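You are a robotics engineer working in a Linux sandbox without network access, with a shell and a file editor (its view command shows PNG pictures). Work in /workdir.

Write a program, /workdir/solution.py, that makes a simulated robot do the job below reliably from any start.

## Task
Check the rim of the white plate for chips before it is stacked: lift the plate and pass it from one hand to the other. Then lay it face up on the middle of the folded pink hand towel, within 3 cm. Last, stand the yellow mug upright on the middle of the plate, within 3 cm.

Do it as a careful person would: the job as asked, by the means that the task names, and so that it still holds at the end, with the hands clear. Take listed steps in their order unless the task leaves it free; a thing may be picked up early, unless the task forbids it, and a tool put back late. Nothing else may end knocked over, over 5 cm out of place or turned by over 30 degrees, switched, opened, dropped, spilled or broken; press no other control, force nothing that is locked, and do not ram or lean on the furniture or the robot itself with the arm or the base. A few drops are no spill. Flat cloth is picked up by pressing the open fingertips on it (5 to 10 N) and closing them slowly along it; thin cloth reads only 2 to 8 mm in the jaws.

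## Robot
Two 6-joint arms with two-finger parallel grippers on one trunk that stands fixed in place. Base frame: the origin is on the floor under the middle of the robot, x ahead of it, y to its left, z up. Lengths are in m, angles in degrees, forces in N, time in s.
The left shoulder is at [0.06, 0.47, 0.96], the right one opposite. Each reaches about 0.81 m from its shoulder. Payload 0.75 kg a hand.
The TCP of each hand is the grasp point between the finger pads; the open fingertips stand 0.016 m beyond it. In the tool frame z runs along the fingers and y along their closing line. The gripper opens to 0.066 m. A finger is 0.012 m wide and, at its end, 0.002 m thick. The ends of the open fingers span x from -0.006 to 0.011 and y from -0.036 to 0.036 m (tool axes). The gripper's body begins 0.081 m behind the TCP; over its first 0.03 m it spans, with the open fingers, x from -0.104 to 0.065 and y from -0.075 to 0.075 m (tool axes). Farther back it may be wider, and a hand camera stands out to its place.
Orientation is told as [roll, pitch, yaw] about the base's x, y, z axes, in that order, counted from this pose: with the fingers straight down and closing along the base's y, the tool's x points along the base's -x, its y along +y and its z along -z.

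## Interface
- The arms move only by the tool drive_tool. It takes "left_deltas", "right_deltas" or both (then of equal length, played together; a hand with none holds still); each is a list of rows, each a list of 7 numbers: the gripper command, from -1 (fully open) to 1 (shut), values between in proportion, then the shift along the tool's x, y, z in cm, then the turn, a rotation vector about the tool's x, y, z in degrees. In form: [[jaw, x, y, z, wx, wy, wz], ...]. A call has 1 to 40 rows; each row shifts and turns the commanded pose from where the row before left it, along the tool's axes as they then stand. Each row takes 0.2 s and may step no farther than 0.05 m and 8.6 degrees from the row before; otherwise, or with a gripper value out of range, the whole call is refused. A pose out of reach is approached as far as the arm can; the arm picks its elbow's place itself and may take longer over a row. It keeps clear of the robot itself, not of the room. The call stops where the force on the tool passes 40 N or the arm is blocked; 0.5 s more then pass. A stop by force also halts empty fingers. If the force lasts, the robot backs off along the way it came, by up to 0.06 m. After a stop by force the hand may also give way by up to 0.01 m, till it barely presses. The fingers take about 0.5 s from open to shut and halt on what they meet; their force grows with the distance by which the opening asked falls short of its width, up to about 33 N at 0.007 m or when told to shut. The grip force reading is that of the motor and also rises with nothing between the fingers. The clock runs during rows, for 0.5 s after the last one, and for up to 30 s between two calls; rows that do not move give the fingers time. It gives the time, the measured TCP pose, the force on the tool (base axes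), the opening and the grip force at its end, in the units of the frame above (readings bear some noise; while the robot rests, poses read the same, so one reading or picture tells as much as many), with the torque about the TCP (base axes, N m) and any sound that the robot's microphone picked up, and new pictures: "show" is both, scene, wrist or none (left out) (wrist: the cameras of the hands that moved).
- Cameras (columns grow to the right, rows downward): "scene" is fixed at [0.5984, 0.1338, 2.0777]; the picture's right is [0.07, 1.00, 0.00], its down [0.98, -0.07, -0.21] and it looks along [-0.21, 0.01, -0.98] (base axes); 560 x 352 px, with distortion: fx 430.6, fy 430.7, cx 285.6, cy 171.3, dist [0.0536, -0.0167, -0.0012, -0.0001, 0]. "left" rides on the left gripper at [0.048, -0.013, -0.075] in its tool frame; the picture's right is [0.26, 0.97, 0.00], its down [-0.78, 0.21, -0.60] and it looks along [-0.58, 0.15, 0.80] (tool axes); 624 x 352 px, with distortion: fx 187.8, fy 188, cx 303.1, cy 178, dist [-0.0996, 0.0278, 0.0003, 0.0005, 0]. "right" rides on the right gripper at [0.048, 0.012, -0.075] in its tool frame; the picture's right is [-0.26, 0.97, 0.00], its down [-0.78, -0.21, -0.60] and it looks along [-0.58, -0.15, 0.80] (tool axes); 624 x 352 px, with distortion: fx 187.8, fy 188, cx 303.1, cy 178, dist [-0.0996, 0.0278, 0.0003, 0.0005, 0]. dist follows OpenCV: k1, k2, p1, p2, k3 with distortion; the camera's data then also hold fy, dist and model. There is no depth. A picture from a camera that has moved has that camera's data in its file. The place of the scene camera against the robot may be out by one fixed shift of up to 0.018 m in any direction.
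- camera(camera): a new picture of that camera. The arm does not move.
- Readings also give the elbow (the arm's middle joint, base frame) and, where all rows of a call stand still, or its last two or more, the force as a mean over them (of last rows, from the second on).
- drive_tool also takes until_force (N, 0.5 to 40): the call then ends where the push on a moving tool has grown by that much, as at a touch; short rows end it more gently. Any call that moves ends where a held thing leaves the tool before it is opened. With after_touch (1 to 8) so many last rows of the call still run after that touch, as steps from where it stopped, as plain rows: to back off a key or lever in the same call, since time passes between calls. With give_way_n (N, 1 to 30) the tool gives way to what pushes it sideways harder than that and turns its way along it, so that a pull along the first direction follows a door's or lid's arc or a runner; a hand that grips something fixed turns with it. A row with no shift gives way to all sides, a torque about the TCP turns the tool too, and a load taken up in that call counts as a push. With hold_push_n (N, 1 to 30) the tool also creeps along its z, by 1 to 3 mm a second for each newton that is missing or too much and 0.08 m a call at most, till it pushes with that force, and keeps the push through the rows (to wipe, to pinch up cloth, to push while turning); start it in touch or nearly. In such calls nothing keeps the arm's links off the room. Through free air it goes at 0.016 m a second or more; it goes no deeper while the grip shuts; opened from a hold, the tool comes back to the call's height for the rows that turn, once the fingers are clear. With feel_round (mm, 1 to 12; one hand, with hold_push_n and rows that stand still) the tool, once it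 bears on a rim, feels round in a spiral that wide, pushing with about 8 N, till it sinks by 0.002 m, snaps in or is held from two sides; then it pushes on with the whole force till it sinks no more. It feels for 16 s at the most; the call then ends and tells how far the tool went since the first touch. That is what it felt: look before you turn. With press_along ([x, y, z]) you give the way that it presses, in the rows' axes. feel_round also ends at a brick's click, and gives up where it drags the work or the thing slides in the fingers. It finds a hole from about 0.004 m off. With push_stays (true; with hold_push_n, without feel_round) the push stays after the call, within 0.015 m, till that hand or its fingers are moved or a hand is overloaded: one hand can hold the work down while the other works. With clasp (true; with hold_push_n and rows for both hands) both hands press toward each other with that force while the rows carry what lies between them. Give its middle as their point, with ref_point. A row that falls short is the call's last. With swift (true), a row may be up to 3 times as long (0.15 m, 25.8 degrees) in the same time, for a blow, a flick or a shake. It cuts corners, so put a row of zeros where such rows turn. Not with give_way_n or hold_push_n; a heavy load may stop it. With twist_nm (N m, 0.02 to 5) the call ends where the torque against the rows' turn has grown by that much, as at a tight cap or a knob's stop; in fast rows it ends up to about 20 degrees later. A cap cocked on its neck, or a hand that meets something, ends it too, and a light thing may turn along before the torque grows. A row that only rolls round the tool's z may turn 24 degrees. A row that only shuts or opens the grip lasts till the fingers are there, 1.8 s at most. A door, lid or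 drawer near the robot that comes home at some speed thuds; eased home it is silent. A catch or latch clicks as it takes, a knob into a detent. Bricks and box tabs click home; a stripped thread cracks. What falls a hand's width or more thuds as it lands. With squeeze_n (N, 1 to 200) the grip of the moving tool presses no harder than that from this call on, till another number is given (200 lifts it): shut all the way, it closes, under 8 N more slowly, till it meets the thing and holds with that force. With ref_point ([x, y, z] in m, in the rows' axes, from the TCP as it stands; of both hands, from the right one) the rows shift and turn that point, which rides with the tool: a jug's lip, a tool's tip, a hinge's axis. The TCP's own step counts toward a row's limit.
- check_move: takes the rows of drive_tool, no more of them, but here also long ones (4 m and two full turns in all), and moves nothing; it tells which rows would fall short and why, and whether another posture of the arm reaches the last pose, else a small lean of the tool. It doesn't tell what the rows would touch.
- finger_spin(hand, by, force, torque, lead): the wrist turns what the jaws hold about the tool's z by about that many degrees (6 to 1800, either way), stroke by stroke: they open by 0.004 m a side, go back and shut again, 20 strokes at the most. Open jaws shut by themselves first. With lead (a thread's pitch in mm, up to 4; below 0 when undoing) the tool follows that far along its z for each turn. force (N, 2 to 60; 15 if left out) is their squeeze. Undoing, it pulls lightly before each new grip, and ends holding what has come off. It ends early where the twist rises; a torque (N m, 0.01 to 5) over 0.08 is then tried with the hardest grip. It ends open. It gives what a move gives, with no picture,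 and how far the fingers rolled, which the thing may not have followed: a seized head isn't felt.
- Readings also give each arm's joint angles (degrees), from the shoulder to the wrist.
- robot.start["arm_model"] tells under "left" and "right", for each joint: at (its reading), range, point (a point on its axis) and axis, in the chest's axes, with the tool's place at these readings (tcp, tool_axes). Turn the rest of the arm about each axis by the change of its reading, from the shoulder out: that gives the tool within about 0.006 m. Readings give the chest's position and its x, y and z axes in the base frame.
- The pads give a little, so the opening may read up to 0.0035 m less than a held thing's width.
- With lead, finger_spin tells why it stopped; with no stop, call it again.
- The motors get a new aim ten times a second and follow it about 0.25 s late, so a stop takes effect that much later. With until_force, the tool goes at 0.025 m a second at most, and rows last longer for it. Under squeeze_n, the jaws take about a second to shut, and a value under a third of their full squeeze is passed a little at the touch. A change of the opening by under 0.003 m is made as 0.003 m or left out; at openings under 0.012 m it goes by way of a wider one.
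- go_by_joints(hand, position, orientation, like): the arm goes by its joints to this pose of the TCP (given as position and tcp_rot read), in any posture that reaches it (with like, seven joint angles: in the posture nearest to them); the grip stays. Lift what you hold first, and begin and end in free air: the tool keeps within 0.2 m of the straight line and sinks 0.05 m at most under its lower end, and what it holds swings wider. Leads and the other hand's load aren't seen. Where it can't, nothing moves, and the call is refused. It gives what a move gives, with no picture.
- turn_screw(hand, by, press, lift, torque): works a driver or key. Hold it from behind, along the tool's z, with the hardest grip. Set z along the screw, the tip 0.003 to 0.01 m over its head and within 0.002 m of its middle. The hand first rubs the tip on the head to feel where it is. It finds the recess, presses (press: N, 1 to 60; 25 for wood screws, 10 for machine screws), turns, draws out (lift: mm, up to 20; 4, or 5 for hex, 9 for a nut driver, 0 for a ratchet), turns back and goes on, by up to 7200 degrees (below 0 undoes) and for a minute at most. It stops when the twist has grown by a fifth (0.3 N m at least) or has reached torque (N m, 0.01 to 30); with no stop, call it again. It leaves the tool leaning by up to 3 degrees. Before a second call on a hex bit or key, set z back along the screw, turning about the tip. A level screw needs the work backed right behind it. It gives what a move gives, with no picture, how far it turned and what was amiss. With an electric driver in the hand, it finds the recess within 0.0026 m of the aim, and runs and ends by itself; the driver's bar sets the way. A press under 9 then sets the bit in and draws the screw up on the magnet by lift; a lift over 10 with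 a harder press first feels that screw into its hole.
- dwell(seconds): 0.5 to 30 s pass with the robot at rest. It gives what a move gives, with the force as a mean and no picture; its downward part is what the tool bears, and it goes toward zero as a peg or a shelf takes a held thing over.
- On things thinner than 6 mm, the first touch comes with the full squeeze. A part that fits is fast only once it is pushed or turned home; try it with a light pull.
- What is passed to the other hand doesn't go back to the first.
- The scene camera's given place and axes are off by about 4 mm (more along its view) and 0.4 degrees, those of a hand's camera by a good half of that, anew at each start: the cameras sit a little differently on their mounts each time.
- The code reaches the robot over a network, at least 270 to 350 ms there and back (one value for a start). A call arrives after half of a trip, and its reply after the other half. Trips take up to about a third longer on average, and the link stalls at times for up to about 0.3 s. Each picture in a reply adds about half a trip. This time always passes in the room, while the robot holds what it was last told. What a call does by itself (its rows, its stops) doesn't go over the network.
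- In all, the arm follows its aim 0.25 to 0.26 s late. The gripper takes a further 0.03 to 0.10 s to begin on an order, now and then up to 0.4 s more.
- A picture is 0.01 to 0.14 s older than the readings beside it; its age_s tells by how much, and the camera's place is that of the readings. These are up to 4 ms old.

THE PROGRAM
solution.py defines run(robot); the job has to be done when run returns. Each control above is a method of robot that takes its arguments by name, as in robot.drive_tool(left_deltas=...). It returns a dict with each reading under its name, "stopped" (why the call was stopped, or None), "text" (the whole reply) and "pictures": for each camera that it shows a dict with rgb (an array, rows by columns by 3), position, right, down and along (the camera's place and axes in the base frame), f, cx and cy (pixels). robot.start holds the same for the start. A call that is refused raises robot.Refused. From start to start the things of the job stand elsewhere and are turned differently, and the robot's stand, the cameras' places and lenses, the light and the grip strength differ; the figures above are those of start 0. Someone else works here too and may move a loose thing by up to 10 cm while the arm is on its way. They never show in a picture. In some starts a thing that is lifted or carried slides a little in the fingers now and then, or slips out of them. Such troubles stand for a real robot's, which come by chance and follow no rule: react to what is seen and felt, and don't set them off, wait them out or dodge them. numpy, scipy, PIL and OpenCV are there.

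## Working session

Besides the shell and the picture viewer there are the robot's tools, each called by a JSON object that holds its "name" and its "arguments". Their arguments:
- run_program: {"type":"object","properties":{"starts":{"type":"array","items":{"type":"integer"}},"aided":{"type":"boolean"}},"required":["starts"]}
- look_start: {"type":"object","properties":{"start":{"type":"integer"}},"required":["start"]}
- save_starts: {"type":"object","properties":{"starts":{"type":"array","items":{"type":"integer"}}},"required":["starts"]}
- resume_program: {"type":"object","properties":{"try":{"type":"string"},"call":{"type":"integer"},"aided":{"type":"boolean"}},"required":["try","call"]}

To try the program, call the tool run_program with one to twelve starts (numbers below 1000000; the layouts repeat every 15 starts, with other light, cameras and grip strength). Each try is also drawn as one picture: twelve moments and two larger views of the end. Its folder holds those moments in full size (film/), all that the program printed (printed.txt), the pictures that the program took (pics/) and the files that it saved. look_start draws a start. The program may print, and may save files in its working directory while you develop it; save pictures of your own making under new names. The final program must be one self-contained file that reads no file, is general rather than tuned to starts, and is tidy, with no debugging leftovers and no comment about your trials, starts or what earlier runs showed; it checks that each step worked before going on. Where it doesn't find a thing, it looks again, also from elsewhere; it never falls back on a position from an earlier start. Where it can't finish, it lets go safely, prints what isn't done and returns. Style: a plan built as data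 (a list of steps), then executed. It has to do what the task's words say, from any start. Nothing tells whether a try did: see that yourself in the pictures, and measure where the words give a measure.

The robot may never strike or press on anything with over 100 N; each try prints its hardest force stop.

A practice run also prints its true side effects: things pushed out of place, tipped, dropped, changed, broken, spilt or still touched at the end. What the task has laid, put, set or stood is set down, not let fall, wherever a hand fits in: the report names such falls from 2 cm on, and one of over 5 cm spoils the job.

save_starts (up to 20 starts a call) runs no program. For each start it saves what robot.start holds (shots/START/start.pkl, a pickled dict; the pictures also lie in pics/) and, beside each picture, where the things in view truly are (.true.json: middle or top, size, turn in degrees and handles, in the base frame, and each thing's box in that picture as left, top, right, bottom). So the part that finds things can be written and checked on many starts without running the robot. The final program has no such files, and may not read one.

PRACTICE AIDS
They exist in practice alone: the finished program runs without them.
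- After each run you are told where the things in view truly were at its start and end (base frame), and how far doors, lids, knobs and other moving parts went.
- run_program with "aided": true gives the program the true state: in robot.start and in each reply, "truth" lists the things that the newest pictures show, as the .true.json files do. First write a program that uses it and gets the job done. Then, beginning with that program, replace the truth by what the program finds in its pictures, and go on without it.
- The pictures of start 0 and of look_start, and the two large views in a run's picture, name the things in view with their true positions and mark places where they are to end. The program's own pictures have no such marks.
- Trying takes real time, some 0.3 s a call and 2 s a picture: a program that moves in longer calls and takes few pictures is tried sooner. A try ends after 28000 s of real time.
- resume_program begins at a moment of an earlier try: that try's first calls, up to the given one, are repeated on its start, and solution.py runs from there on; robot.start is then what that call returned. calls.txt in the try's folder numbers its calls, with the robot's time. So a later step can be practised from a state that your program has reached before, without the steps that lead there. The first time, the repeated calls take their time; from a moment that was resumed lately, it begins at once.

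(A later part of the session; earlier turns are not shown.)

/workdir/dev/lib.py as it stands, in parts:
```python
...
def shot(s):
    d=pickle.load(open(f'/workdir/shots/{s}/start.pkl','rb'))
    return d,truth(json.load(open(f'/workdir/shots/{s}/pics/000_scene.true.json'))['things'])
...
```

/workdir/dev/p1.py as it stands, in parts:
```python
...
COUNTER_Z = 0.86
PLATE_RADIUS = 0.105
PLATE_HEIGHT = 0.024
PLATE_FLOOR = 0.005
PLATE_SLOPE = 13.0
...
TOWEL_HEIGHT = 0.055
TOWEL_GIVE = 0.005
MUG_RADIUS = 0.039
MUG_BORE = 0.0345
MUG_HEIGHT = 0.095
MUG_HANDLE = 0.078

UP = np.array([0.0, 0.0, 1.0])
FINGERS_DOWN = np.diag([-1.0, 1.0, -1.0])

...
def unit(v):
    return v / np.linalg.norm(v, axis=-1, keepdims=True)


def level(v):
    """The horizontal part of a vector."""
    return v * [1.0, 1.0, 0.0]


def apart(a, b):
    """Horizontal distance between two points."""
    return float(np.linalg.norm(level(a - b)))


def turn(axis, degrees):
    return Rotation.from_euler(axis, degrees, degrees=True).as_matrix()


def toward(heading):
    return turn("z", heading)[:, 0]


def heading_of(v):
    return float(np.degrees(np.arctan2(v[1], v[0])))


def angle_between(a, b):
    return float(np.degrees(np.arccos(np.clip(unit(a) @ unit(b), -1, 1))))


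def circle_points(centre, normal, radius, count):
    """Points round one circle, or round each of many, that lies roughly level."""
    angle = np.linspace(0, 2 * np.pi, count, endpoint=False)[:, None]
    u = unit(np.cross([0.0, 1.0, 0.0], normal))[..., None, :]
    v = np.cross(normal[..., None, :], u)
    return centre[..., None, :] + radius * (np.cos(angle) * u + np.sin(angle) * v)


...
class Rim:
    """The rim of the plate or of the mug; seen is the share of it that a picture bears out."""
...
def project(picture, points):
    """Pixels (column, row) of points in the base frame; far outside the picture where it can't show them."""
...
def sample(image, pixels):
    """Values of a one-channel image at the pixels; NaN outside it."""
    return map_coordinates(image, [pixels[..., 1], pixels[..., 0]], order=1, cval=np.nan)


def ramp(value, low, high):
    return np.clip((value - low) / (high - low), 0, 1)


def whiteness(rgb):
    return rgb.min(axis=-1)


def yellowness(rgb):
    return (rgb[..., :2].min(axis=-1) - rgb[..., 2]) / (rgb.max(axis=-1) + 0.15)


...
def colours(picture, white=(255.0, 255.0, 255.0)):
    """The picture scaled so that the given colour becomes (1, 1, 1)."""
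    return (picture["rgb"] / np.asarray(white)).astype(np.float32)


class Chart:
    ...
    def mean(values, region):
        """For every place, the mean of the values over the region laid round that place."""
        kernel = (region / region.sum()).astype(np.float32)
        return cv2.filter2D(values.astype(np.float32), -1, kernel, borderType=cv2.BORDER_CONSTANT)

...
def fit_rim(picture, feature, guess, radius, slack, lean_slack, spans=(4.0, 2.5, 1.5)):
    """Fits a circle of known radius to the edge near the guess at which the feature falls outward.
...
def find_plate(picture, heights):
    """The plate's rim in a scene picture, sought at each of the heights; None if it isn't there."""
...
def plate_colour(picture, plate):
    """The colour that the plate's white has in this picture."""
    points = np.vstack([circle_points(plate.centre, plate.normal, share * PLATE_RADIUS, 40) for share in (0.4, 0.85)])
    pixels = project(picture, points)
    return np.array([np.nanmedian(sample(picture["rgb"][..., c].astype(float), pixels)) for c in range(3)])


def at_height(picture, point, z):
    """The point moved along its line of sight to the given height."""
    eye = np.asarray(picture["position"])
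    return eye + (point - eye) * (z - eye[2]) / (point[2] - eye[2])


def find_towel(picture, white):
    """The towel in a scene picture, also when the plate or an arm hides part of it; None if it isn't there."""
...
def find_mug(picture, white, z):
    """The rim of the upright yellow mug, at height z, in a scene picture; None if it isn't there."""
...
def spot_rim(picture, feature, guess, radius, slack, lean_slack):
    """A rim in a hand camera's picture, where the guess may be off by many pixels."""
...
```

View /tmp/a.png

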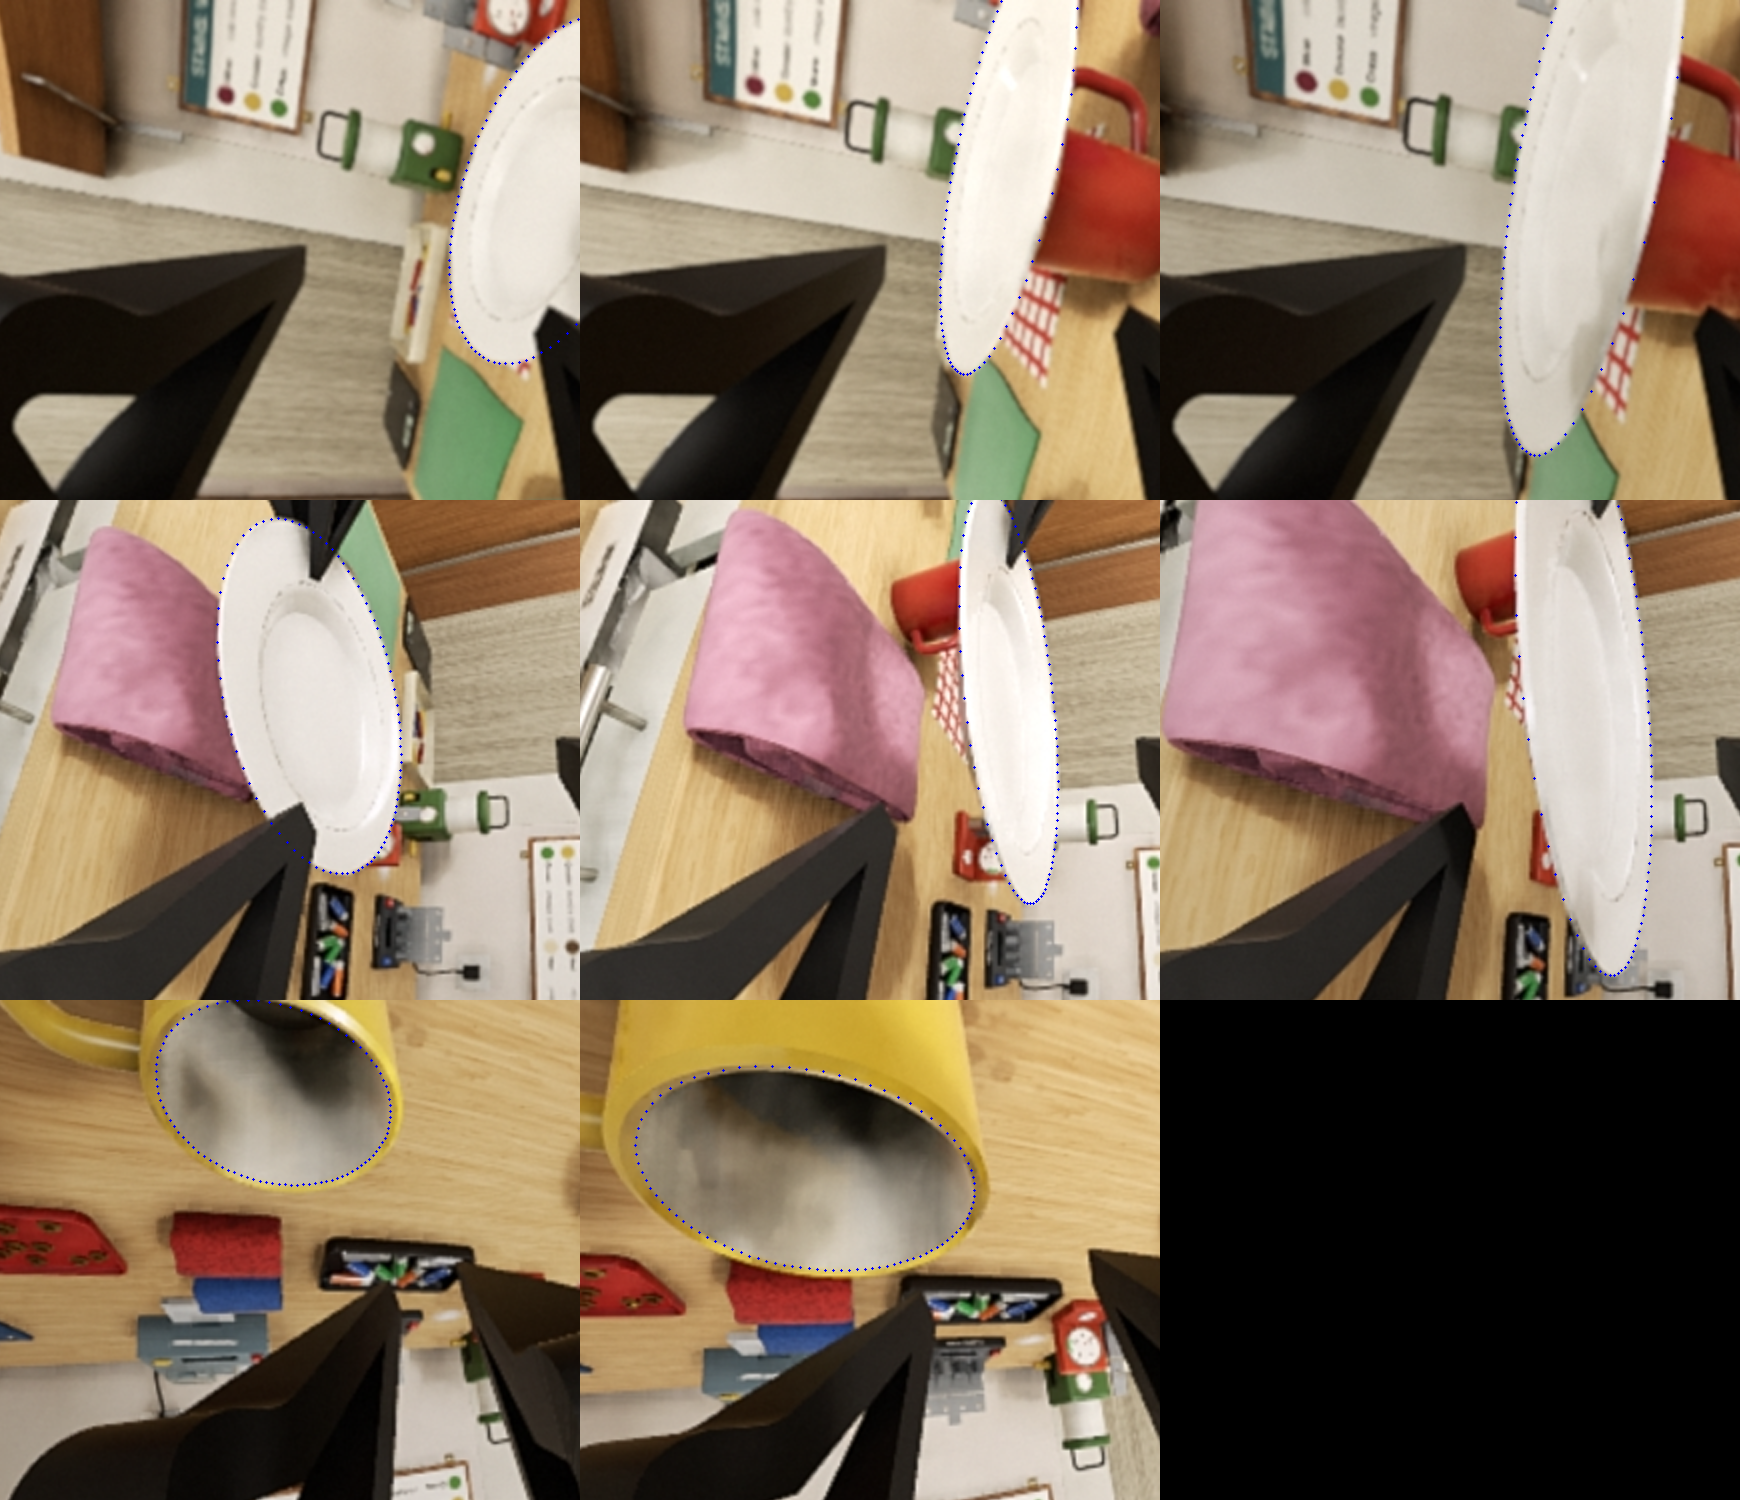

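```bash
cd /workdir/dev; cat > t3.py <<'EOF'
from lib import *
import p1
from p1 import *
p1.DBG=D=[]
np.set_printoptions(precision=1,suppress=True,linewidth=200)
A=[];b=[];ims=[]
for s in range(60):
    d,T=shot(s); c=d['pictures']['scene']
    p=find_plate(c,[.979]); w=plate_colour(c,p); tw=find_towel(c,w); m=find_mug(c,w,.955)
    e=((at_height(c,p.centre,.978)-T['plate'])+(m.centre-T['mug']))[:2]/2
    r=((tw.centre-T['towel'])[:2]-e)*1e3; v=c['position']-T['towel']; v=v[:2]/v[2]
    A.append(np.c_[v,toward(T['yaw'])[:2],toward(T['yaw']+90)[:2],np.eye(2)]); b.append(r)
A=np.vstack(A); b=np.hstack(b); x=np.linalg.lstsq(A,b,rcond=None)[0]; print(x,b.std(),(b-A@x).std(),np.abs(b).max())
EOF
python3 t3.py
cat > p2.py <<'EOF'


def handle_direction(picture, rgb, mug):
    """The level direction in which the mug's handle stands out; zero where the picture doesn't show it."""
    body = np.vstack([circle_points(mug.centre - drop * mug.normal, mug.normal, MUG_RADIUS + 0.003, 24)
                      for drop in (0, MUG_HEIGHT)])
    yellow = yellowness(rgb)
    lip = circle_points(mug.centre, mug.normal, MUG_RADIUS, 48)
    glaze = np.nanpercentile(sample(yellow, project(picture, lip)), 85)
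    glazed = ramp(yellow / glaze, 0.65, 0.85)
    cv2.fillConvexPoly(glazed, cv2.convexHull(project(picture, body).astype(np.int32)), 0)
    directions = np.array([toward(heading) for heading in range(0, 360, 5)])
    bow = [(0.05, 0.016), (0.058, 0.017), (0.066, 0.022), (0.072, 0.032), (0.072, 0.045)]
    score = np.mean([np.nan_to_num(sample(glazed, project(picture, mug.centre + out * directions - drop * mug.normal)))
                     for out, drop in bow], axis=0)
    DBG.append(('handle', score.max(), 5 * score.argmax()))
    return directions[score.argmax()] if score.max() > 0.35 else np.zeros(3)


# ---------------------------------------------------------------- the arms

class Trouble(Exception):
    """A step did not work out."""


def attitude(heading, dip, roll):
    """Tool axes for fingers that point along the heading, dip below the level and are rolled about themselves."""
    return turn("z", heading) @ turn("y", dip - 90) @ FINGERS_DOWN @ turn("z", roll)


def leaning(normal):
    """The shortest turn that takes the vertical to the given direction."""
    return Rotation.align_vectors([normal], [UP])[0].as_matrix()


def raised(axes, degrees):
    """The same tool axes with the fingers pointing that much higher."""
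    return Rotation.from_rotvec(unit(np.cross(axes[:, 2], UP)) * degrees, degrees=True).as_matrix() @ axes


class Arm:
    """One arm: its readings, the pose it was last sent to, and its moves."""

    def __init__(self, robot, name):
        self.robot, self.name = robot, name
        self.side = 1 if name == "left" else -1
        self.edgewise = -90 * self.side
        self.shoulder = np.array(robot.start["chest position"]) + [0.06, 0.47 * self.side, 0.0]
        self.note(robot.start)
        self.aim, self.aim_axes = self.position, self.axes
        self.opening = OPEN

    def note(self, reply):
        self.position = np.array(reply[self.name + "_position"])
        self.axes = Rotation.from_euler("xyz", reply[self.name + "_tcp_rot"], degrees=True).as_matrix() @ FINGERS_DOWN
        self.force = np.array(reply[self.name + "_force"])
        self.gap = reply[self.name + "_finger_gap"]

    def holds(self):
        return self.opening == 0 and 0.0015 < self.gap < 0.025

    def heading_to(self, point):
        return heading_of(point - self.shoulder)

    def stretch(self, position, axes):
        """Distance from the shoulder to the wrist for a pose of the tool."""
        return float(np.linalg.norm(position - HAND_LENGTH * axes[:, 2] - self.shoulder))

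    def swing_to(self, position, axes, edgewise):
        """Goes by the joints through free air, with the elbow up and the forearm unrolled."""
        posture = [-self.side * self.heading_to(position), 0, 0, 100, 0, 20, 90 if edgewise else 0]
        reply = self.robot.go_by_joints(
            hand=self.name, position=position.tolist(), like=posture,
            orientation=Rotation.from_matrix(axes @ FINGERS_DOWN).as_euler("xyz", degrees=True).tolist())
        self.note(reply)
        self.aim, self.aim_axes = (self.position, self.axes) if reply["stopped"] else (position, axes)
        if reply["stopped"]:
            raise Trouble(reply["stopped"])

    def path(self, position, axes, pace):
        """Poses from the present aim on, in an arc round the shoulder so that the wrist need not flip."""
        first, last = self.heading_to(self.aim), self.heading_to(position)
        start, end = turn("z", -first) @ (self.aim - self.shoulder), turn("z", -last) @ (position - self.shoulder)
        start_axes = turn("z", -first) @ self.aim_axes
        twist = Rotation.from_matrix(start_axes.T @ turn("z", -last) @ axes).as_rotvec()
        degrees = np.degrees(np.linalg.norm(twist)) + abs(last - first)
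        count = int(min(40, max(np.linalg.norm(position - self.aim) / pace, degrees / 5) + 1))
        poses = []
        for share in np.linspace(0, 1, count + 1):
            swing = turn("z", first + share * (last - first))
            poses.append((self.shoulder + swing @ (start + share * (end - start)),
                          swing @ start_axes @ Rotation.from_rotvec(share * twist).as_matrix()))
        return poses

    def drive(self, rows):
        jaw = 1 - 2 * self.opening / OPEN
        reply = self.robot.drive_tool(**{self.name + "_deltas": [[jaw, *map(float, row)] for row in rows]})
        self.note(reply)
        return reply["stopped"]

    def move(self, position, axes=None, pace=0.02):
        """Sends the tool to a pose, by at most pace (m) a row."""
        loaded = self.holds()
        poses = self.path(position, self.aim_axes if axes is None else axes, pace)
        stopped = self.drive([np.r_[100 * a.T @ (q - p), Rotation.from_matrix(a.T @ b).as_rotvec(degrees=True)]
                              for (p, a), (q, b) in zip(poses, poses[1:])])
        self.aim, self.aim_axes = (self.position, self.axes) if stopped else poses[-1]
        if loaded and not self.holds():
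            raise Trouble(f"the {self.name} hand lost its load")
        if stopped:
            raise Trouble(stopped)

    def shift(self, by, pace=0.02):
        self.move(self.aim + by, pace=pace)

    def reach(self, position, axes, pace=0.01):
        """Like move, and then makes up for the sag of the joints."""
        self.move(position, axes, pace)
        for _ in range(3):
            if np.linalg.norm(position - self.position) < 0.002:
                break
            self.shift(0.9 * (position - self.position), pace)

    def set_jaws(self, opening):
        self.opening = opening
        self.drive(np.zeros((3, 6)))

    def lower_till_borne(self, farthest):
        """Sinks in small steps till the tool stays behind its aim; tells whether it did."""
        step = 0.004
        lag = self.position[2] - self.aim[2]
        for _ in range(int(farthest / step)):
            self.shift(-step * UP)
            lag = min(lag, self.position[2] - self.aim[2])
            if self.position[2] - self.aim[2] > lag + 0.005:
                return True
        return False


# ---------------------------------------------------------------- grips

def plate_grip(arm, plate, heading):
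    """The tool's pose with one finger over and one under the plate's sloping rim."""
    lean = leaning(plate.normal)
    axes = lean @ attitude(heading, PLATE_SLOPE, arm.edgewise)
    return plate.centre - PLATE_RADIUS * lean @ toward(heading) + PLATE_BITE * axes[:, 2], axes


def mug_grip(arm, mug, side, dip):
    """The tool's pose astride the mug's wall, on its left (side 1) or right (-1) as seen from the shoulder."""
    wall = (MUG_RADIUS + MUG_BORE) / 2
    heading = arm.heading_to(mug.centre) + side * np.degrees(np.arcsin(wall / apart(mug.centre, arm.shoulder)))
    lean = leaning(mug.normal)
    offset = wall * toward(heading + 90 * side) - MUG_BITE * UP
    return mug.centre + lean @ offset, lean @ attitude(heading, dip, 0)


def room_beside(place, heading, obstacles):
    """Least distance to the obstacles (centre, radius) of a right hand that lays the plate and draws back."""
    room = 1.0
    for centre, radius in obstacles:
        spot = -(turn("z", -heading) @ (centre - place))[:2]
        for low, high in LAYING_HAND:
            room = min(room, np.linalg.norm(spot - np.clip(spot, low, high)) - radius)
    return room


# ---------------------------------------------------------------- the job

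class Job:
    """The steps of the job and what has been seen so far."""

    def __init__(self, robot):
        self.robot = robot
        self.left, self.right = Arm(robot, "left"), Arm(robot, "right")
        self.white = {camera: np.full(3, 225.0) for camera in ("scene", "left", "right")}
        self.plate = self.towel = self.mug = None
        self.scene_to_hand = np.zeros(3)
        self.mug_in_hand = None

    # Looking

    def picture(self, camera):
        return self.robot.camera(camera=camera)["pictures"][camera]

    def park(self, arm, inward=0.0, radius=0.27):
        """Takes an empty hand up and out of the way, fingers down."""
        if arm.aim[2] < CLEAR_Z:
            arm.shift((CLEAR_Z - arm.aim[2]) * UP)
        heading = -arm.side * inward
        arm.swing_to(arm.shoulder + radius * toward(heading) + 0.19 * UP, attitude(heading, 85, 0), False)

    def views(self):
        """The scene as it is; then the scene and the free hands' own views, with these hands at other places."""
        yield "scene"
        free = [arm for arm in (self.left, self.right) if not arm.holds()]
        for inward in (0.0, 25.0, 50.0):
            for arm in free:
                self.park(arm, inward)
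            yield "scene"
            yield from (arm.name for arm in free)

    def seek(self, name, finder):
        for camera in self.views():
            found = finder(camera, self.picture(camera))
            if found:
                return found
        raise Trouble(f"the {name} is not to be seen")

    def see_plate(self, camera, picture):
        plate = find_plate(picture, np.arange(COUNTER_Z + PLATE_HEIGHT, CARRY_Z + 0.02, 0.04))
        if plate:
            self.plate, self.white[camera] = plate, plate_colour(picture, plate)
        return plate

    def see_towel(self, camera, picture):
        towel = find_towel(picture, self.white[camera])
        self.towel = towel or self.towel
        return towel

    def see_mug(self, camera, picture):
        mug = find_mug(picture, self.white[camera], COUNTER_Z + MUG_HEIGHT)
        if mug and self.towel and apart(at_height(picture, mug.centre, MUG_FOOT_Z + MUG_HEIGHT), self.towel.centre) < 0.1:
            mug = find_mug(picture, self.white[camera], MUG_FOOT_Z + MUG_HEIGHT)
        self.mug = mug or self.mug
        return mug

    def survey(self):
        self.seek("plate", self.see_plate)
        self.seek("towel", self.see_towel)
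        self.seek("mug", self.see_mug)

    # The plate

    def sight_plate(self, arm, z=None):
        """Brings the hand before the plate and gives the rim as that hand's camera has it."""
        def located():
            centre = self.seek("plate", self.see_plate).centre
            return centre if z is None else level(centre) + z * UP

        centre = located()
        for _ in range(3):
            heading = arm.heading_to(centre)
            arm.swing_to(centre - 0.16 * toward(heading) + 0.095 * UP, attitude(heading, PLATE_SLOPE, arm.edgewise), True)
            before, centre = centre, located()
            if apart(before, centre) < 0.02:
                break
        arm.set_jaws(OPEN)
        picture = self.picture(arm.name)
        plate = spot_rim(picture, whiteness(colours(picture)), Rim(centre, UP), PLATE_RADIUS, 0.018, 4.0)
        DBG.append(('sight', plate.centre, np.degrees(plate.normal[:2]), plate.seen))
        if plate.seen < 0.5 or angle_between(plate.normal, UP) > 25:
            raise Trouble(f"the {arm.name} hand's camera doesn't show the plate's rim")
        self.white[arm.name] = plate_colour(picture, plate)
        return plate

    def confirm_plate(self, arm, plate):
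        """The rim once more from close by; the plate has to be where it was."""
        picture = self.picture(arm.name)
        near = fit_rim(picture, whiteness(colours(picture)), plate, PLATE_RADIUS, (0.0005, 0.0005, 0.004), 1.0,
                       (10.0, 5.0, 2.5, 1.5))
        DBG.append(('confirm', (near.centre - plate.centre) * 1e3, np.degrees(near.normal[:2]), near.seen))
        if near.seen < 0.25:
            raise Trouble("the plate is no longer where it was seen")
        return near

    def take_plate(self, arm, z=None):
        plate = self.sight_plate(arm, z)
        heading = arm.heading_to(plate.centre)
        position, axes = plate_grip(arm, plate, heading)
        arm.move(position - 0.055 * axes[:, 2], axes)
        plate = self.confirm_plate(arm, plate)
        arm.reach(*plate_grip(arm, plate, heading))
        self.confirm_plate(arm, plate)
        arm.set_jaws(0)
        if not arm.holds():
            raise Trouble(f"the {arm.name} hand missed the plate's rim")

    def lift_plate(self):
        arm = self.left
        self.take_plate(arm)
        arm.move(level(arm.aim) + CARRY_Z * UP, raised(arm.aim_axes, LOAD_SAG), 0.008)

    def pass_plate(self):
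        giver, taker = self.left, self.right
        swing = turn("z", giver.heading_to(MEETING) - giver.heading_to(giver.aim))
        grip = MEETING - (PLATE_RADIUS - PLATE_BITE) * toward(giver.heading_to(MEETING))
        heading = taker.heading_to(MEETING)
        taker.swing_to(MEETING - 0.17 * toward(heading) + 0.09 * UP, attitude(heading, PLATE_SLOPE, taker.edgewise), True)
        giver.move(grip, swing @ giver.aim_axes, 0.015)
        self.take_plate(taker, giver.position[2])
        giver.set_jaws(OPEN)
        giver.shift(-0.07 * giver.aim_axes[:, 2], 0.015)
        self.park(giver)
        taker.set_jaws(0)
        if not taker.holds():
            raise Trouble("the right hand lost the plate")

    def laying_heading(self):
        """The heading nearest to the arm's own from which the hand keeps clear of the mug."""
        straight = self.right.heading_to(self.towel.centre)
        picture = self.picture("scene")
        self.see_mug("scene", picture)
        handle = handle_direction(picture, colours(picture, self.white["scene"]), self.mug)
        obstacles = [(self.mug.centre, MUG_RADIUS), (self.mug.centre + (MUG_HANDLE - 0.015) * handle, 0.015)]
        swing = max(range(-50, 31, 2),
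                    key=lambda s: min(room_beside(self.towel.centre, straight + s, obstacles), 0.03) - 1e-4 * abs(s))
        DBG.append(('swing', swing, room_beside(self.towel.centre, straight + swing, obstacles)))
        return straight + swing

    def plate_offset(self, z):
        """From the middle of the plate, whose rim is at height z, to the middle of the towel."""
        def both(camera, picture):
            if self.see_plate(camera, picture) and self.see_towel(camera, picture):
                self.plate.centre = at_height(picture, self.plate.centre, z)
                return True

        self.seek("plate over the towel", both)
        DBG.append(('offset', level(self.towel.centre - self.plate.centre) * 1e3))
        return level(self.towel.centre - self.plate.centre)

    def lay_plate(self):
        arm = self.right
        rest_z = COUNTER_Z + TOWEL_HEIGHT + PLATE_HEIGHT
        self.seek("towel", self.see_towel)
        for _ in range(4):
            heading = self.laying_heading()
            axes = turn("z", heading - heading_of(arm.aim_axes[:, 2])) @ arm.aim_axes
            spot = level(self.towel.centre + self.scene_to_hand) - (PLATE_RADIUS - PLATE_BITE) * toward(heading)
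            arm.move(spot + CARRY_Z * UP, axes, 0.015)
            before = self.towel.centre
            spot = level(arm.position) + self.plate_offset(arm.position[2])
            self.scene_to_hand = spot - level(self.towel.centre) + (PLATE_RADIUS - PLATE_BITE) * toward(heading)
            if apart(before, self.towel.centre) < 0.02 and abs(heading - self.laying_heading()) < 8:
                break
        arm.move(spot + (rest_z + 0.035) * UP, pace=0.012)
        arm.shift(self.plate_offset(arm.position[2]) - 0.008 * UP, 0.005)
        if not arm.lower_till_borne(0.06):
            raise Trouble("the plate did not come to rest on the towel")
        self.release_plate(arm)
        if np.linalg.norm(self.plate_offset(rest_z - TOWEL_GIVE)) > TOLERANCE:
            raise Trouble("the plate lies off the towel's middle")

    def release_plate(self, arm):
        arm.set_jaws(0.016)
        arm.shift(-0.042 * arm.aim_axes[:, 2] + 0.005 * UP, 0.005)
        arm.shift(0.03 * UP - 0.008 * arm.aim_axes[:, 2], 0.01)
        arm.shift((CLEAR_Z - arm.aim[2]) * UP)

    # The mug

    def mug_pose(self, foot, lift):
        """The tool's pose that has the held mug at lift over the foot's place, as upright as the arm's reach lets it."""
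        arm = self.right
        upright, in_tool = self.mug_in_hand
        position = foot
        for lean in range(40):
            for _ in range(3):
                axes = raised(turn("z", arm.heading_to(position)) @ upright, lean)
                position = foot - axes @ in_tool + (lift + MUG_BORE * np.sin(np.radians(lean))) * UP
            if arm.stretch(position, axes) < FULL_STRETCH:
                DBG.append(('lean', lean))
                return position, axes
        raise Trouble("the plate is out of the right hand's reach")

    def pinch_dip(self):
        """The steepest dip of the fingers with which the hand can also stand the mug on the plate."""
        arm = self.right
        over = level(self.plate.centre) + (MUG_FOOT_Z + MUG_HEIGHT + 0.03) * UP
        dips = [dip for dip in range(64, 79) if arm.stretch(over, attitude(arm.heading_to(over), dip, 0)) < FULL_STRETCH]
        return max(dips, default=64)

    def spot_mug(self, guess, slack, lean_slack):
        picture = self.picture("right")
        rgb = colours(picture, self.white["right"])
        mug = spot_rim(picture, -yellowness(rgb), guess, MUG_BORE, slack, lean_slack)
        DBG.append(('spotmug', mug.centre, np.degrees(mug.normal[:2]), mug.seen))
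        if mug.seen < 0.45 or angle_between(mug.normal, UP) > 20:
            raise Trouble("the right hand's camera doesn't show the mug's rim")
        return mug, handle_direction(picture, rgb, mug)

    def lift_mug(self):
        arm = self.right
        dip = self.pinch_dip()
        mug = self.seek("mug", self.see_mug)
        for _ in range(3):
            position, axes = mug_grip(arm, Rim(mug.centre + self.scene_to_hand, UP), 1, dip)
            position -= 0.015 * unit(level(axes[:, 2]))
            arm.swing_to(position + 0.12 * UP, axes, False)
            arm.opening = 0.04
            arm.move(position + 0.07 * UP)
            before, mug = mug, self.see_mug("scene", self.picture("scene")) or mug
            if apart(before.centre, mug.centre) < 0.015:
                break
        mug, handle = self.spot_mug(Rim(mug.centre + self.scene_to_hand, UP), 0.013, 4.0)
        side = -1 if handle @ axes[:, 1] > 0.3 else 1
        position, axes = mug_grip(arm, mug, side, dip)
        arm.move(position + 0.048 * mug.normal, axes, 0.01)
        mug, _ = self.spot_mug(mug, 0.004, 2.0)
        position, axes = mug_grip(arm, mug, side, dip)
        arm.reach(position, axes)
        arm.set_jaws(0)
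        if not arm.holds():
            raise Trouble("the right hand missed the mug's wall")
        middle_of_foot = mug.centre - MUG_HEIGHT * mug.normal + HANDLE_SHARE * handle
        self.mug_in_hand = turn("z", -arm.heading_to(position)) @ axes, axes.T @ (middle_of_foot - position)
        arm.shift((MUG_FOOT_Z + MUG_HEIGHT + 0.06 - arm.aim[2]) * UP, 0.01)

    def stand_mug(self):
        arm = self.right
        rim_z = MUG_FOOT_Z - PLATE_FLOOR + PLATE_HEIGHT
        self.plate_offset(rim_z)
        foot = level(self.plate.centre + self.scene_to_hand) + MUG_FOOT_Z * UP
        arm.move(*self.mug_pose(foot, 0.065), 0.015)
        self.picture("right"); self.picture("scene")
        arm.move(*self.mug_pose(foot, 0.025), 0.008)
        if not arm.lower_till_borne(0.06):
            raise Trouble("the mug did not come to rest on the plate")
        self.picture("right")
        self.release_mug(arm)

    def release_mug(self, arm):
        arm.set_jaws(0.012)
        arm.set_jaws(0.03)
        arm.move(arm.aim + 0.075 * UP - 0.015 * unit(level(arm.aim_axes[:, 2])), raised(arm.aim_axes, 8), 0.01)
        self.park(arm)

    def inspect(self):
        self.plate_offset(MUG_FOOT_Z - PLATE_FLOOR + PLATE_HEIGHT)
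        mug = self.seek("mug", self.see_mug)
        print(f"plate {100 * apart(self.plate.centre, self.towel.centre):.1f} cm from the towel's middle, "
              f"mug {100 * apart(mug.centre, self.plate.centre):.1f} cm from the plate's middle")


def run(robot):
    job = Job(robot)
    for step in (job.survey, job.lift_plate, job.pass_plate, job.lay_plate, job.lift_mug, job.stand_mug, job.inspect):
        print("STEP", step.__name__)
        try:
            step()
        except (Trouble, robot.Refused) as trouble:
            print("TROUBLE", trouble)
            robot.dwell(seconds=1)
            for camera in ("scene", "left", "right"):
                job.picture(camera)
            return
EOF
python3 - <<'EOF'
s=open('/workdir/dev/p1.py').read()
s=s.replace('''
UP = np.array''','''MUG_FOOT_Z = COUNTER_Z + TOWEL_HEIGHT - TOWEL_GIVE + PLATE_FLOOR

# The hands and how they work (m, degrees).
OPEN = 0.066
HAND_LENGTH = 0.2
FULL_STRETCH = 0.583
LOAD_SAG = 2.5
PLATE_BITE = 0.011
MUG_BITE = 0.014
HANDLE_SHARE = 0.008
CARRY_Z = 1.06
CLEAR_Z = 1.07
MEETING = np.array([0.47, 0.03, CARRY_Z])
TOLERANCE = 0.022
LAYING_HAND = [((0.08, -0.04), (0.37, 0.04)), ((0.17, -0.07), (0.285, 0.115))]

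UP = np.array''',1)
open('/workdir/dev/p1.py','w').write(s)
EOF
cat > shim.py <<'EOF'


# ---- development logging
import pickle as _pickle
np.set_printoptions(precision=3, suppress=True, linewidth=200)
class _D(list):
    def append(self, x): print('   #', *[np.round(v, 3) if not isinstance(v, str) else v for v in x])
DBG = _D()
class _Proxy:
    def __init__(s, robot): s._r, s.start, s.Refused, s.log, s.n = robot, robot.start, robot.Refused, [], 0
    def __getattr__(s, name):
        def call(**kw):
            r = getattr(s._r, name)(**kw); s.n += 1
            s.log.append((s.n, name, kw, r))
            if name == 'camera':
                print(s.n, 'cam', kw['camera'], *[f"{t['name'][0].upper()}{t['centre']}y{t.get('yaw')}t{t.get('tilt')}".replace(' ', '') for t in r.get('truth', []) if t['name'] in ('plate', 'folded hand towel') or (t['name'] == 'mug' and t['centre'][1] < 0.16)])
            else:
                n = kw.get('hand') or ('left' if 'left_deltas' in kw else 'right')
                if n + '_position' in r:
                    print(s.n, name[:2], n[0], r['t'], *[str(v).replace(' ', '') for v in (r[n + '_position'], r[n + '_tcp_rot'], np.round(r[n + '_force']).astype(int).tolist(), r[n + '_finger_gap'], r[n + '_gripper_force'], np.round(r[n + '_joint angles']).astype(int)[[1, 3, 4, 5, 6]].tolist())], r['stopped'] or '', *[f'{k}:{v}' for k, v in r.items() if 'sound' in k or 'heard' in k])
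            return r
        return call
_run = run
def run(robot):
    p = _Proxy(robot)
    try: _run(p)
    finally: _pickle.dump(p.log, open('log.pkl', 'wb'))
EOF
cat p1.py p2.py > core.py; cat core.py shim.py > ../solution.py; python3 -c "import core"
```

```text
[26.   1.4  0.7 -4.6  2.1] 6.285145452448219 1.9171556626166812 18.494391181962833
```

{"name": "run_program", "arguments": {"starts": [1,2], "aided": true}}

```text
start 1: the program ran to its end; ended at 93 s after 66 calls; force stops 0; side effects: none; picture: runs/006_start1/film.png
truly, at the start (base frame, m): plate middle [0.56, 0.27, 0.967], turned -90.0 degrees; folded hand towel middle [0.48, 0.055, 0.888], turned 168.0 degrees; mug middle [0.479, -0.273, 0.908], turned -90.0 degrees; mug middle [0.56, 0.251, 0.908], turned -90.0 degrees; curtain rings drawer middle [0.07, -0.734, 1.019], slid to 0.0 (shut 0.0, open 0.117)
truly, at the end (base frame, m): plate middle [0.456, 0.064, 0.925], turned -116.0 degrees; folded hand towel middle [0.48, 0.055, 0.886], turned 168.0 degrees; mug middle [0.479, -0.273, 0.908], turned -90.0 degrees; middle bench drawer middle [0.572, -0.032, 0.722], slid to 0.0 (shut 0.0, open 0.328); mug middle [0.56, 0.251, 0.908], turned -90.0 degrees; rechargeable battery middle [0.713, -0.106, 0.871], turned 17.0 degrees; rechargeable battery middle [0.708, -0.19, 0.871], turned -174.0 degrees; rechargeable battery middle [0.726, -0.148, 0.871], turned -76.0 degrees; rechargeable battery middle [0.752, -0.096, 0.871], turned 62.0 degrees; battery tray middle [0.74, -0.15, 0.87], turned -90.0 degrees; rechargeable battery middle [0.754, -0.125, 0.871], turned -106.0 degrees; battery tester test button middle [0.768, 0.01, 0.877], slid to -0.0 (shut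 0.0, open 0.002)
truly, parts that move: curtain rings drawer slides from 0 (shut) to 117 (open) mm: 0 at the start, 0 to 0 on the way, 0 at the end; left bench drawer slides from 0 (shut) to 328 (open) mm: 0 at the start, 0 to 0 on the way, 0 at the end; battery tester contact arm turns from 0 (shut) to 95 (open) degrees: 95 at the start, 95 to 95 on the way, 95 at the end; battery tester test button slides from 0 (shut) to 2 (open) mm: -0 at the start, -0 to -0 on the way, -0 at the end; middle bench drawer slides from 0 (shut) to 328 (open) mm: 0 at the start, 0 to 0 on the way, 0 at the end
 scene P[0.476,0.044,0.954]y-116.0t3 F[0.48,0.055,0.888]y168.0t0 M[0.479,-0.273,0.908]y-90.0t0
   # plate 0.918 0.858
   # towel 0.07
46 cam left P[0.476,0.044,0.953]y-116.0t3 F[0.48,0.055,0.888]y168.0t0 M[0.479,-0.273,0.908]y-90.0t0
   # plate 0.421 0.0
47 go l 67.4 [0.3096,0.3553,1.1426] [0.0,-3.5,-24.7] [11,-4,6] 0.0659 0.0 [-16,91,0,102,0] 
48 cam scene P[0.476,0.044,0.952]y-116.0t3 F[0.48,0.055,0.888]y168.0t0 M[0.479,-0.273,0.908]y-90.0t0
   # plate 0.914 0.85
   # towel 0.076
49 cam left P[0.476,0.044,0.952]y-116.0t3 F[0.48,0.055,0.888]y168.0t0 M[0.479,-0.273,0.908]y-90.0t0
   # plate 0.362 0.325
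50 go l 70.9 [0.2377,0.2608,1.143] [0.0,-3.5,-49.7] [3,-3,-1] 0.0659 0.0 [-16,91,0,102,0] 
51 cam scene P[0.476,0.044,0.952]y-116.0t3 F[0.48,0.055,0.888]y168.0t0 M[0.479,-0.273,0.908]y-90.0t0
   # plate 0.893 0.842
   # towel 0.069
52 cam left P[0.476,0.044,0.951]y-116.0t3 F[0.48,0.055,0.888]y168.0t0 M[0.479,-0.273,0.908]y-90.0t0
   # plate 0.667 0.417
   # towel 0.347
   # offset [-20.116  20.969  -0.   ]
53 dr r 75.6 [0.3961,-0.0052,0.9484] [73.4,-1.7,-39.2] [-8,-13,2] 0.0039 23.9 [22,112,12,-28,80] 
54 dr r 76.7 [0.3966,-0.0042,0.946] [73.5,-1.8,-39.2] [-5,-8,2] 0.0039 24.2 [23,112,12,-29,80] 
55 dr r 77.8 [0.3967,-0.0038,0.9422] [73.6,-1.9,-39.2] [-5,-6,2] 0.0039 23.8 [23,112,11,-29,80] 
56 dr r 78.8 [0.3972,-0.0032,0.9398] [73.8,-1.9,-39.2] [-2,-4,4] 0.0043 24.0 [24,112,11,-30,80] 
57 dr r 80.0 [0.3975,-0.0028,0.9374] [73.9,-1.8,-39.2] [-4,-6,4] 0.0039 23.8 [24,112,11,-31,80] 
58 dr r 82.1 [0.3973,-0.0026,0.9372] [74.0,-1.7,-39.2] [0,-1,0] 0.016 0.0 [24,112,11,-31,80] 
59 dr r 84.8 [0.3739,-0.0317,0.9438] [73.3,-1.9,-39.3] [8,11,-6] 0.016 0.1 [18,120,12,-32,80] 
60 dr r 86.6 [0.3692,-0.037,0.9768] [73.6,-2.0,-39.3] [8,9,-6] 0.016 0.0 [13,121,14,-28,77] 
61 dr r 88.3 [0.3682,-0.0369,1.0438] [73.0,-2.1,-39.3] [1,1,-9] 0.016 0.0 [4,116,26,-15,64] 
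62 cam scene P[0.456,0.064,0.925]y-116.0t0 F[0.48,0.055,0.886]y168.0t0 M[0.479,-0.273,0.908]y-90.0t0
   # plate 0.846 0.858
   # towel 0.136
   # offset [ 22.519 -13.66   -0.   ]
TROUBLE the plate lies off the towel's middle
63 dw r 91.3 [0.3683,-0.0362,1.0453] [73.1,-1.9,-39.3] [1,3,-8] 0.016 0.1 [4,116,27,-15,64] 
64 cam scene P[0.456,0.064,0.925]y-116.0t0 F[0.48,0.055,0.886]y168.0t0 M[0.479,-0.273,0.908]y-90.0t0
65 cam left P[0.456,0.064,0.925]y-116.0t0 F[0.48,0.055,0.886]y168.0t0 M[0.479,-0.273,0.908]y-90.0t0
66 cam right P[0.456,0.064,0.925]y-116.0t0 F[0.48,0.055,0.886]y168.0t0 M[0.479,-0.273,0.908]y-90.0t0

start 2: the program ran to its end; ended at 101 s after 69 calls; force stops 0; side effects: none; picture: runs/006_start2/film.png
truly, at the start (base frame, m): plate middle [0.46, 0.27, 0.967], turned -90.0 degrees; folded hand towel middle [0.456, -0.045, 0.888], turned 82.0 degrees; mug middle [0.319, -0.337, 0.908], turned -90.0 degrees; mug middle [0.46, 0.251, 0.908], turned -90.0 degrees; rechargeable battery middle [0.613, -0.106, 0.871], turned 17.0 degrees; rechargeable battery middle [0.608, -0.19, 0.871], turned -174.0 degrees
truly, at the end (base frame, m): plate middle [0.45, -0.035, 0.925], turned -129.0 degrees; folded hand towel middle [0.456, -0.045, 0.886], turned 82.0 degrees; mug middle [0.319, -0.337, 0.908], turned -90.0 degrees; mug middle [0.42, 0.531, 0.908], turned -90.0 degrees; mug middle [0.46, 0.251, 0.908], turned -90.0 degrees; rolled socks middle [0.586, -0.32, 0.883]; stud tray middle [0.62, -0.49, 0.866], turned -90.0 degrees; press stud middle [0.649, -0.462, 0.866], turned -90.0 degrees; press stud middle [0.651, -0.495, 0.866], turned -90.0 degrees; left bench drawer middle [0.472, 0.474, 0.721], slid to 0.0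 (shut 0.0, open 0.328); right bench drawer middle [0.472, -0.539, 0.721], slid to 0.0 (shut 0.0, open 0.328)
truly, parts that move: left bench drawer slides from 0 (shut) to 328 (open) mm: 0 at the start, 0 to 0 on the way, 0 at the end; battery tester contact arm turns from 0 (shut) to 95 (open) degrees: 95 at the start, 95 to 95 on the way, 95 at the end; battery tester test button slides from 0 (shut) to 2 (open) mm: -0 at the start, -0 to -0 on the way, -0 at the end; middle bench drawer slides from 0 (shut) to 328 (open) mm: 0 at the start, 0 to 0 on the way, 0 at the end; right bench drawer slides from 0 (shut) to 328 (open) mm: 0 at the start, 0 to 0 on the way, 0 at the end; stud press ram slides from 0 (shut) to 46 (open) mm: -0 at the start, -0 to -0 on the way, -0 at the end
01,0] 
49 cam scene P[0.45,-0.04,1.04]y-131.0t8 F[0.456,-0.045,0.888]y82.0t0 M[0.319,-0.337,0.908]y-90.0t0
   # plate 0.932 0.6
   # towel 0.017
50 cam left P[0.45,-0.041,1.04]y-131.0t8 F[0.456,-0.045,0.888]y82.0t0 M[0.319,-0.337,0.908]y-90.0t0
   # plate 0.553 0.433
   # towel 0.7
   # offset [-82.749 127.073  -0.   ]
51 cam scene P[0.45,-0.041,1.04]y-131.0t8 F[0.456,-0.045,0.888]y82.0t0 M[0.319,-0.337,0.908]y-90.0t0
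   # mug 0.822 0.558
   # handle 0.87 265
   # swing -18 0.03
52 dr r 70.8 [0.2856,0.0394,0.9579] [73.7,3.7,-63.7] [0,-16,0] 0.0038 30.0 [27,101,81,-53,40] 
53 cam scene P[0.364,0.086,0.966]y-131.0t7 F[0.456,-0.045,0.888]y82.0t0 M[0.319,-0.337,0.908]y-90.0t0
   # plate 0.891 0.617
   # towel 0.501
   # offset [  90.221 -128.726   -0.   ]
54 dr r 79.1 [0.3731,-0.0853,0.9408] [72.6,3.3,-63.9] [4,15,-12] 0.0038 30.0 [16,125,55,-44,60] 
55 dr r 80.1 [0.3735,-0.085,0.9412] [72.8,3.7,-63.7] [4,10,-7] 0.0038 30.5 [16,125,54,-44,61] 
56 dr r 81.1 [0.3735,-0.0855,0.9424] [73.3,4.2,-63.7] [2,6,-1] 0.0038 29.3 [16,125,54,-45,62] 
57 dr r 82.7 [0.3743,-0.0858,0.9441] [73.9,4.0,-63.8] [1,3,-1] 0.016 0.6 [16,125,54,-46,62] 
58 dr r 85.3 [0.3407,-0.1036,0.9574] [73.9,3.4,-63.7] [7,11,-7] 0.016 0.0 [10,131,59,-48,59] 
59 dr r 87.0 [0.3321,-0.1088,0.988] [73.8,3.1,-63.8] [2,4,-8] 0.016 0.2 [4,131,65,-46,51] 
60 dr r 88.5 [0.3322,-0.1077,1.0505] [73.6,2.9,-63.8] [0,0,-10] 0.016 0.1 [-4,126,79,-41,32] 
61 cam scene P[0.45,-0.035,0.925]y-129.0t0 F[0.456,-0.045,0.886]y82.0t0 M[0.319,-0.337,0.908]y-90.0t0
   # plate 0.996 1.0
   # towel 0.006
62 go l 91.7 [0.3295,0.4686,1.1453] [0.0,-4.1,-0.3] [-4,-1,-4] 0.0657 0.0 [-18,92,0,102,0] 
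63 go r 95.5 [0.333,-0.4684,1.1397] [0.2,-3.0,0.0] [0,1,-8] 0.016 0.1 [-16,92,0,101,0] 
64 cam scene P[0.45,-0.035,0.925]y-129.0t0 F[0.456,-0.045,0.886]y82.0t0 M[0.319,-0.337,0.908]y-90.0t0
   # plate 0.997 1.0
   # towel 0.01
65 cam left P[0.45,-0.035,0.925]y-129.0t0 F[0.456,-0.045,0.886]y82.0t0 M[0.319,-0.337,0.908]y-90.0t0
   # plate 0.379 0.483
   # towel 0.19
   # offset [-462.22  -420.072   -0.   ]
TROUBLE the plate lies off the towel's middle
66 dw r 99.5 [0.333,-0.4686,1.1411] [0.2,-3.2,0.0] [2,0,-5] 0.016 0.1 [-17,92,0,102,0] 
67 cam scene P[0.45,-0.035,0.925]y-129.0t0 F[0.456,-0.045,0.886]y82.0t0 M[0.319,-0.337,0.908]y-90.0t0
68 cam left P[0.45,-0.035,0.925]y-129.0t0 F[0.456,-0.045,0.886]y82.0t0 M[0.319,-0.337,0.908]y-90.0t0
69 cam right P[0.45,-0.035,0.925]y-129.0t0 F[0.456,-0.045,0.886]y82.0t0 M[0.319,-0.337,0.908]y-90.0t0
```

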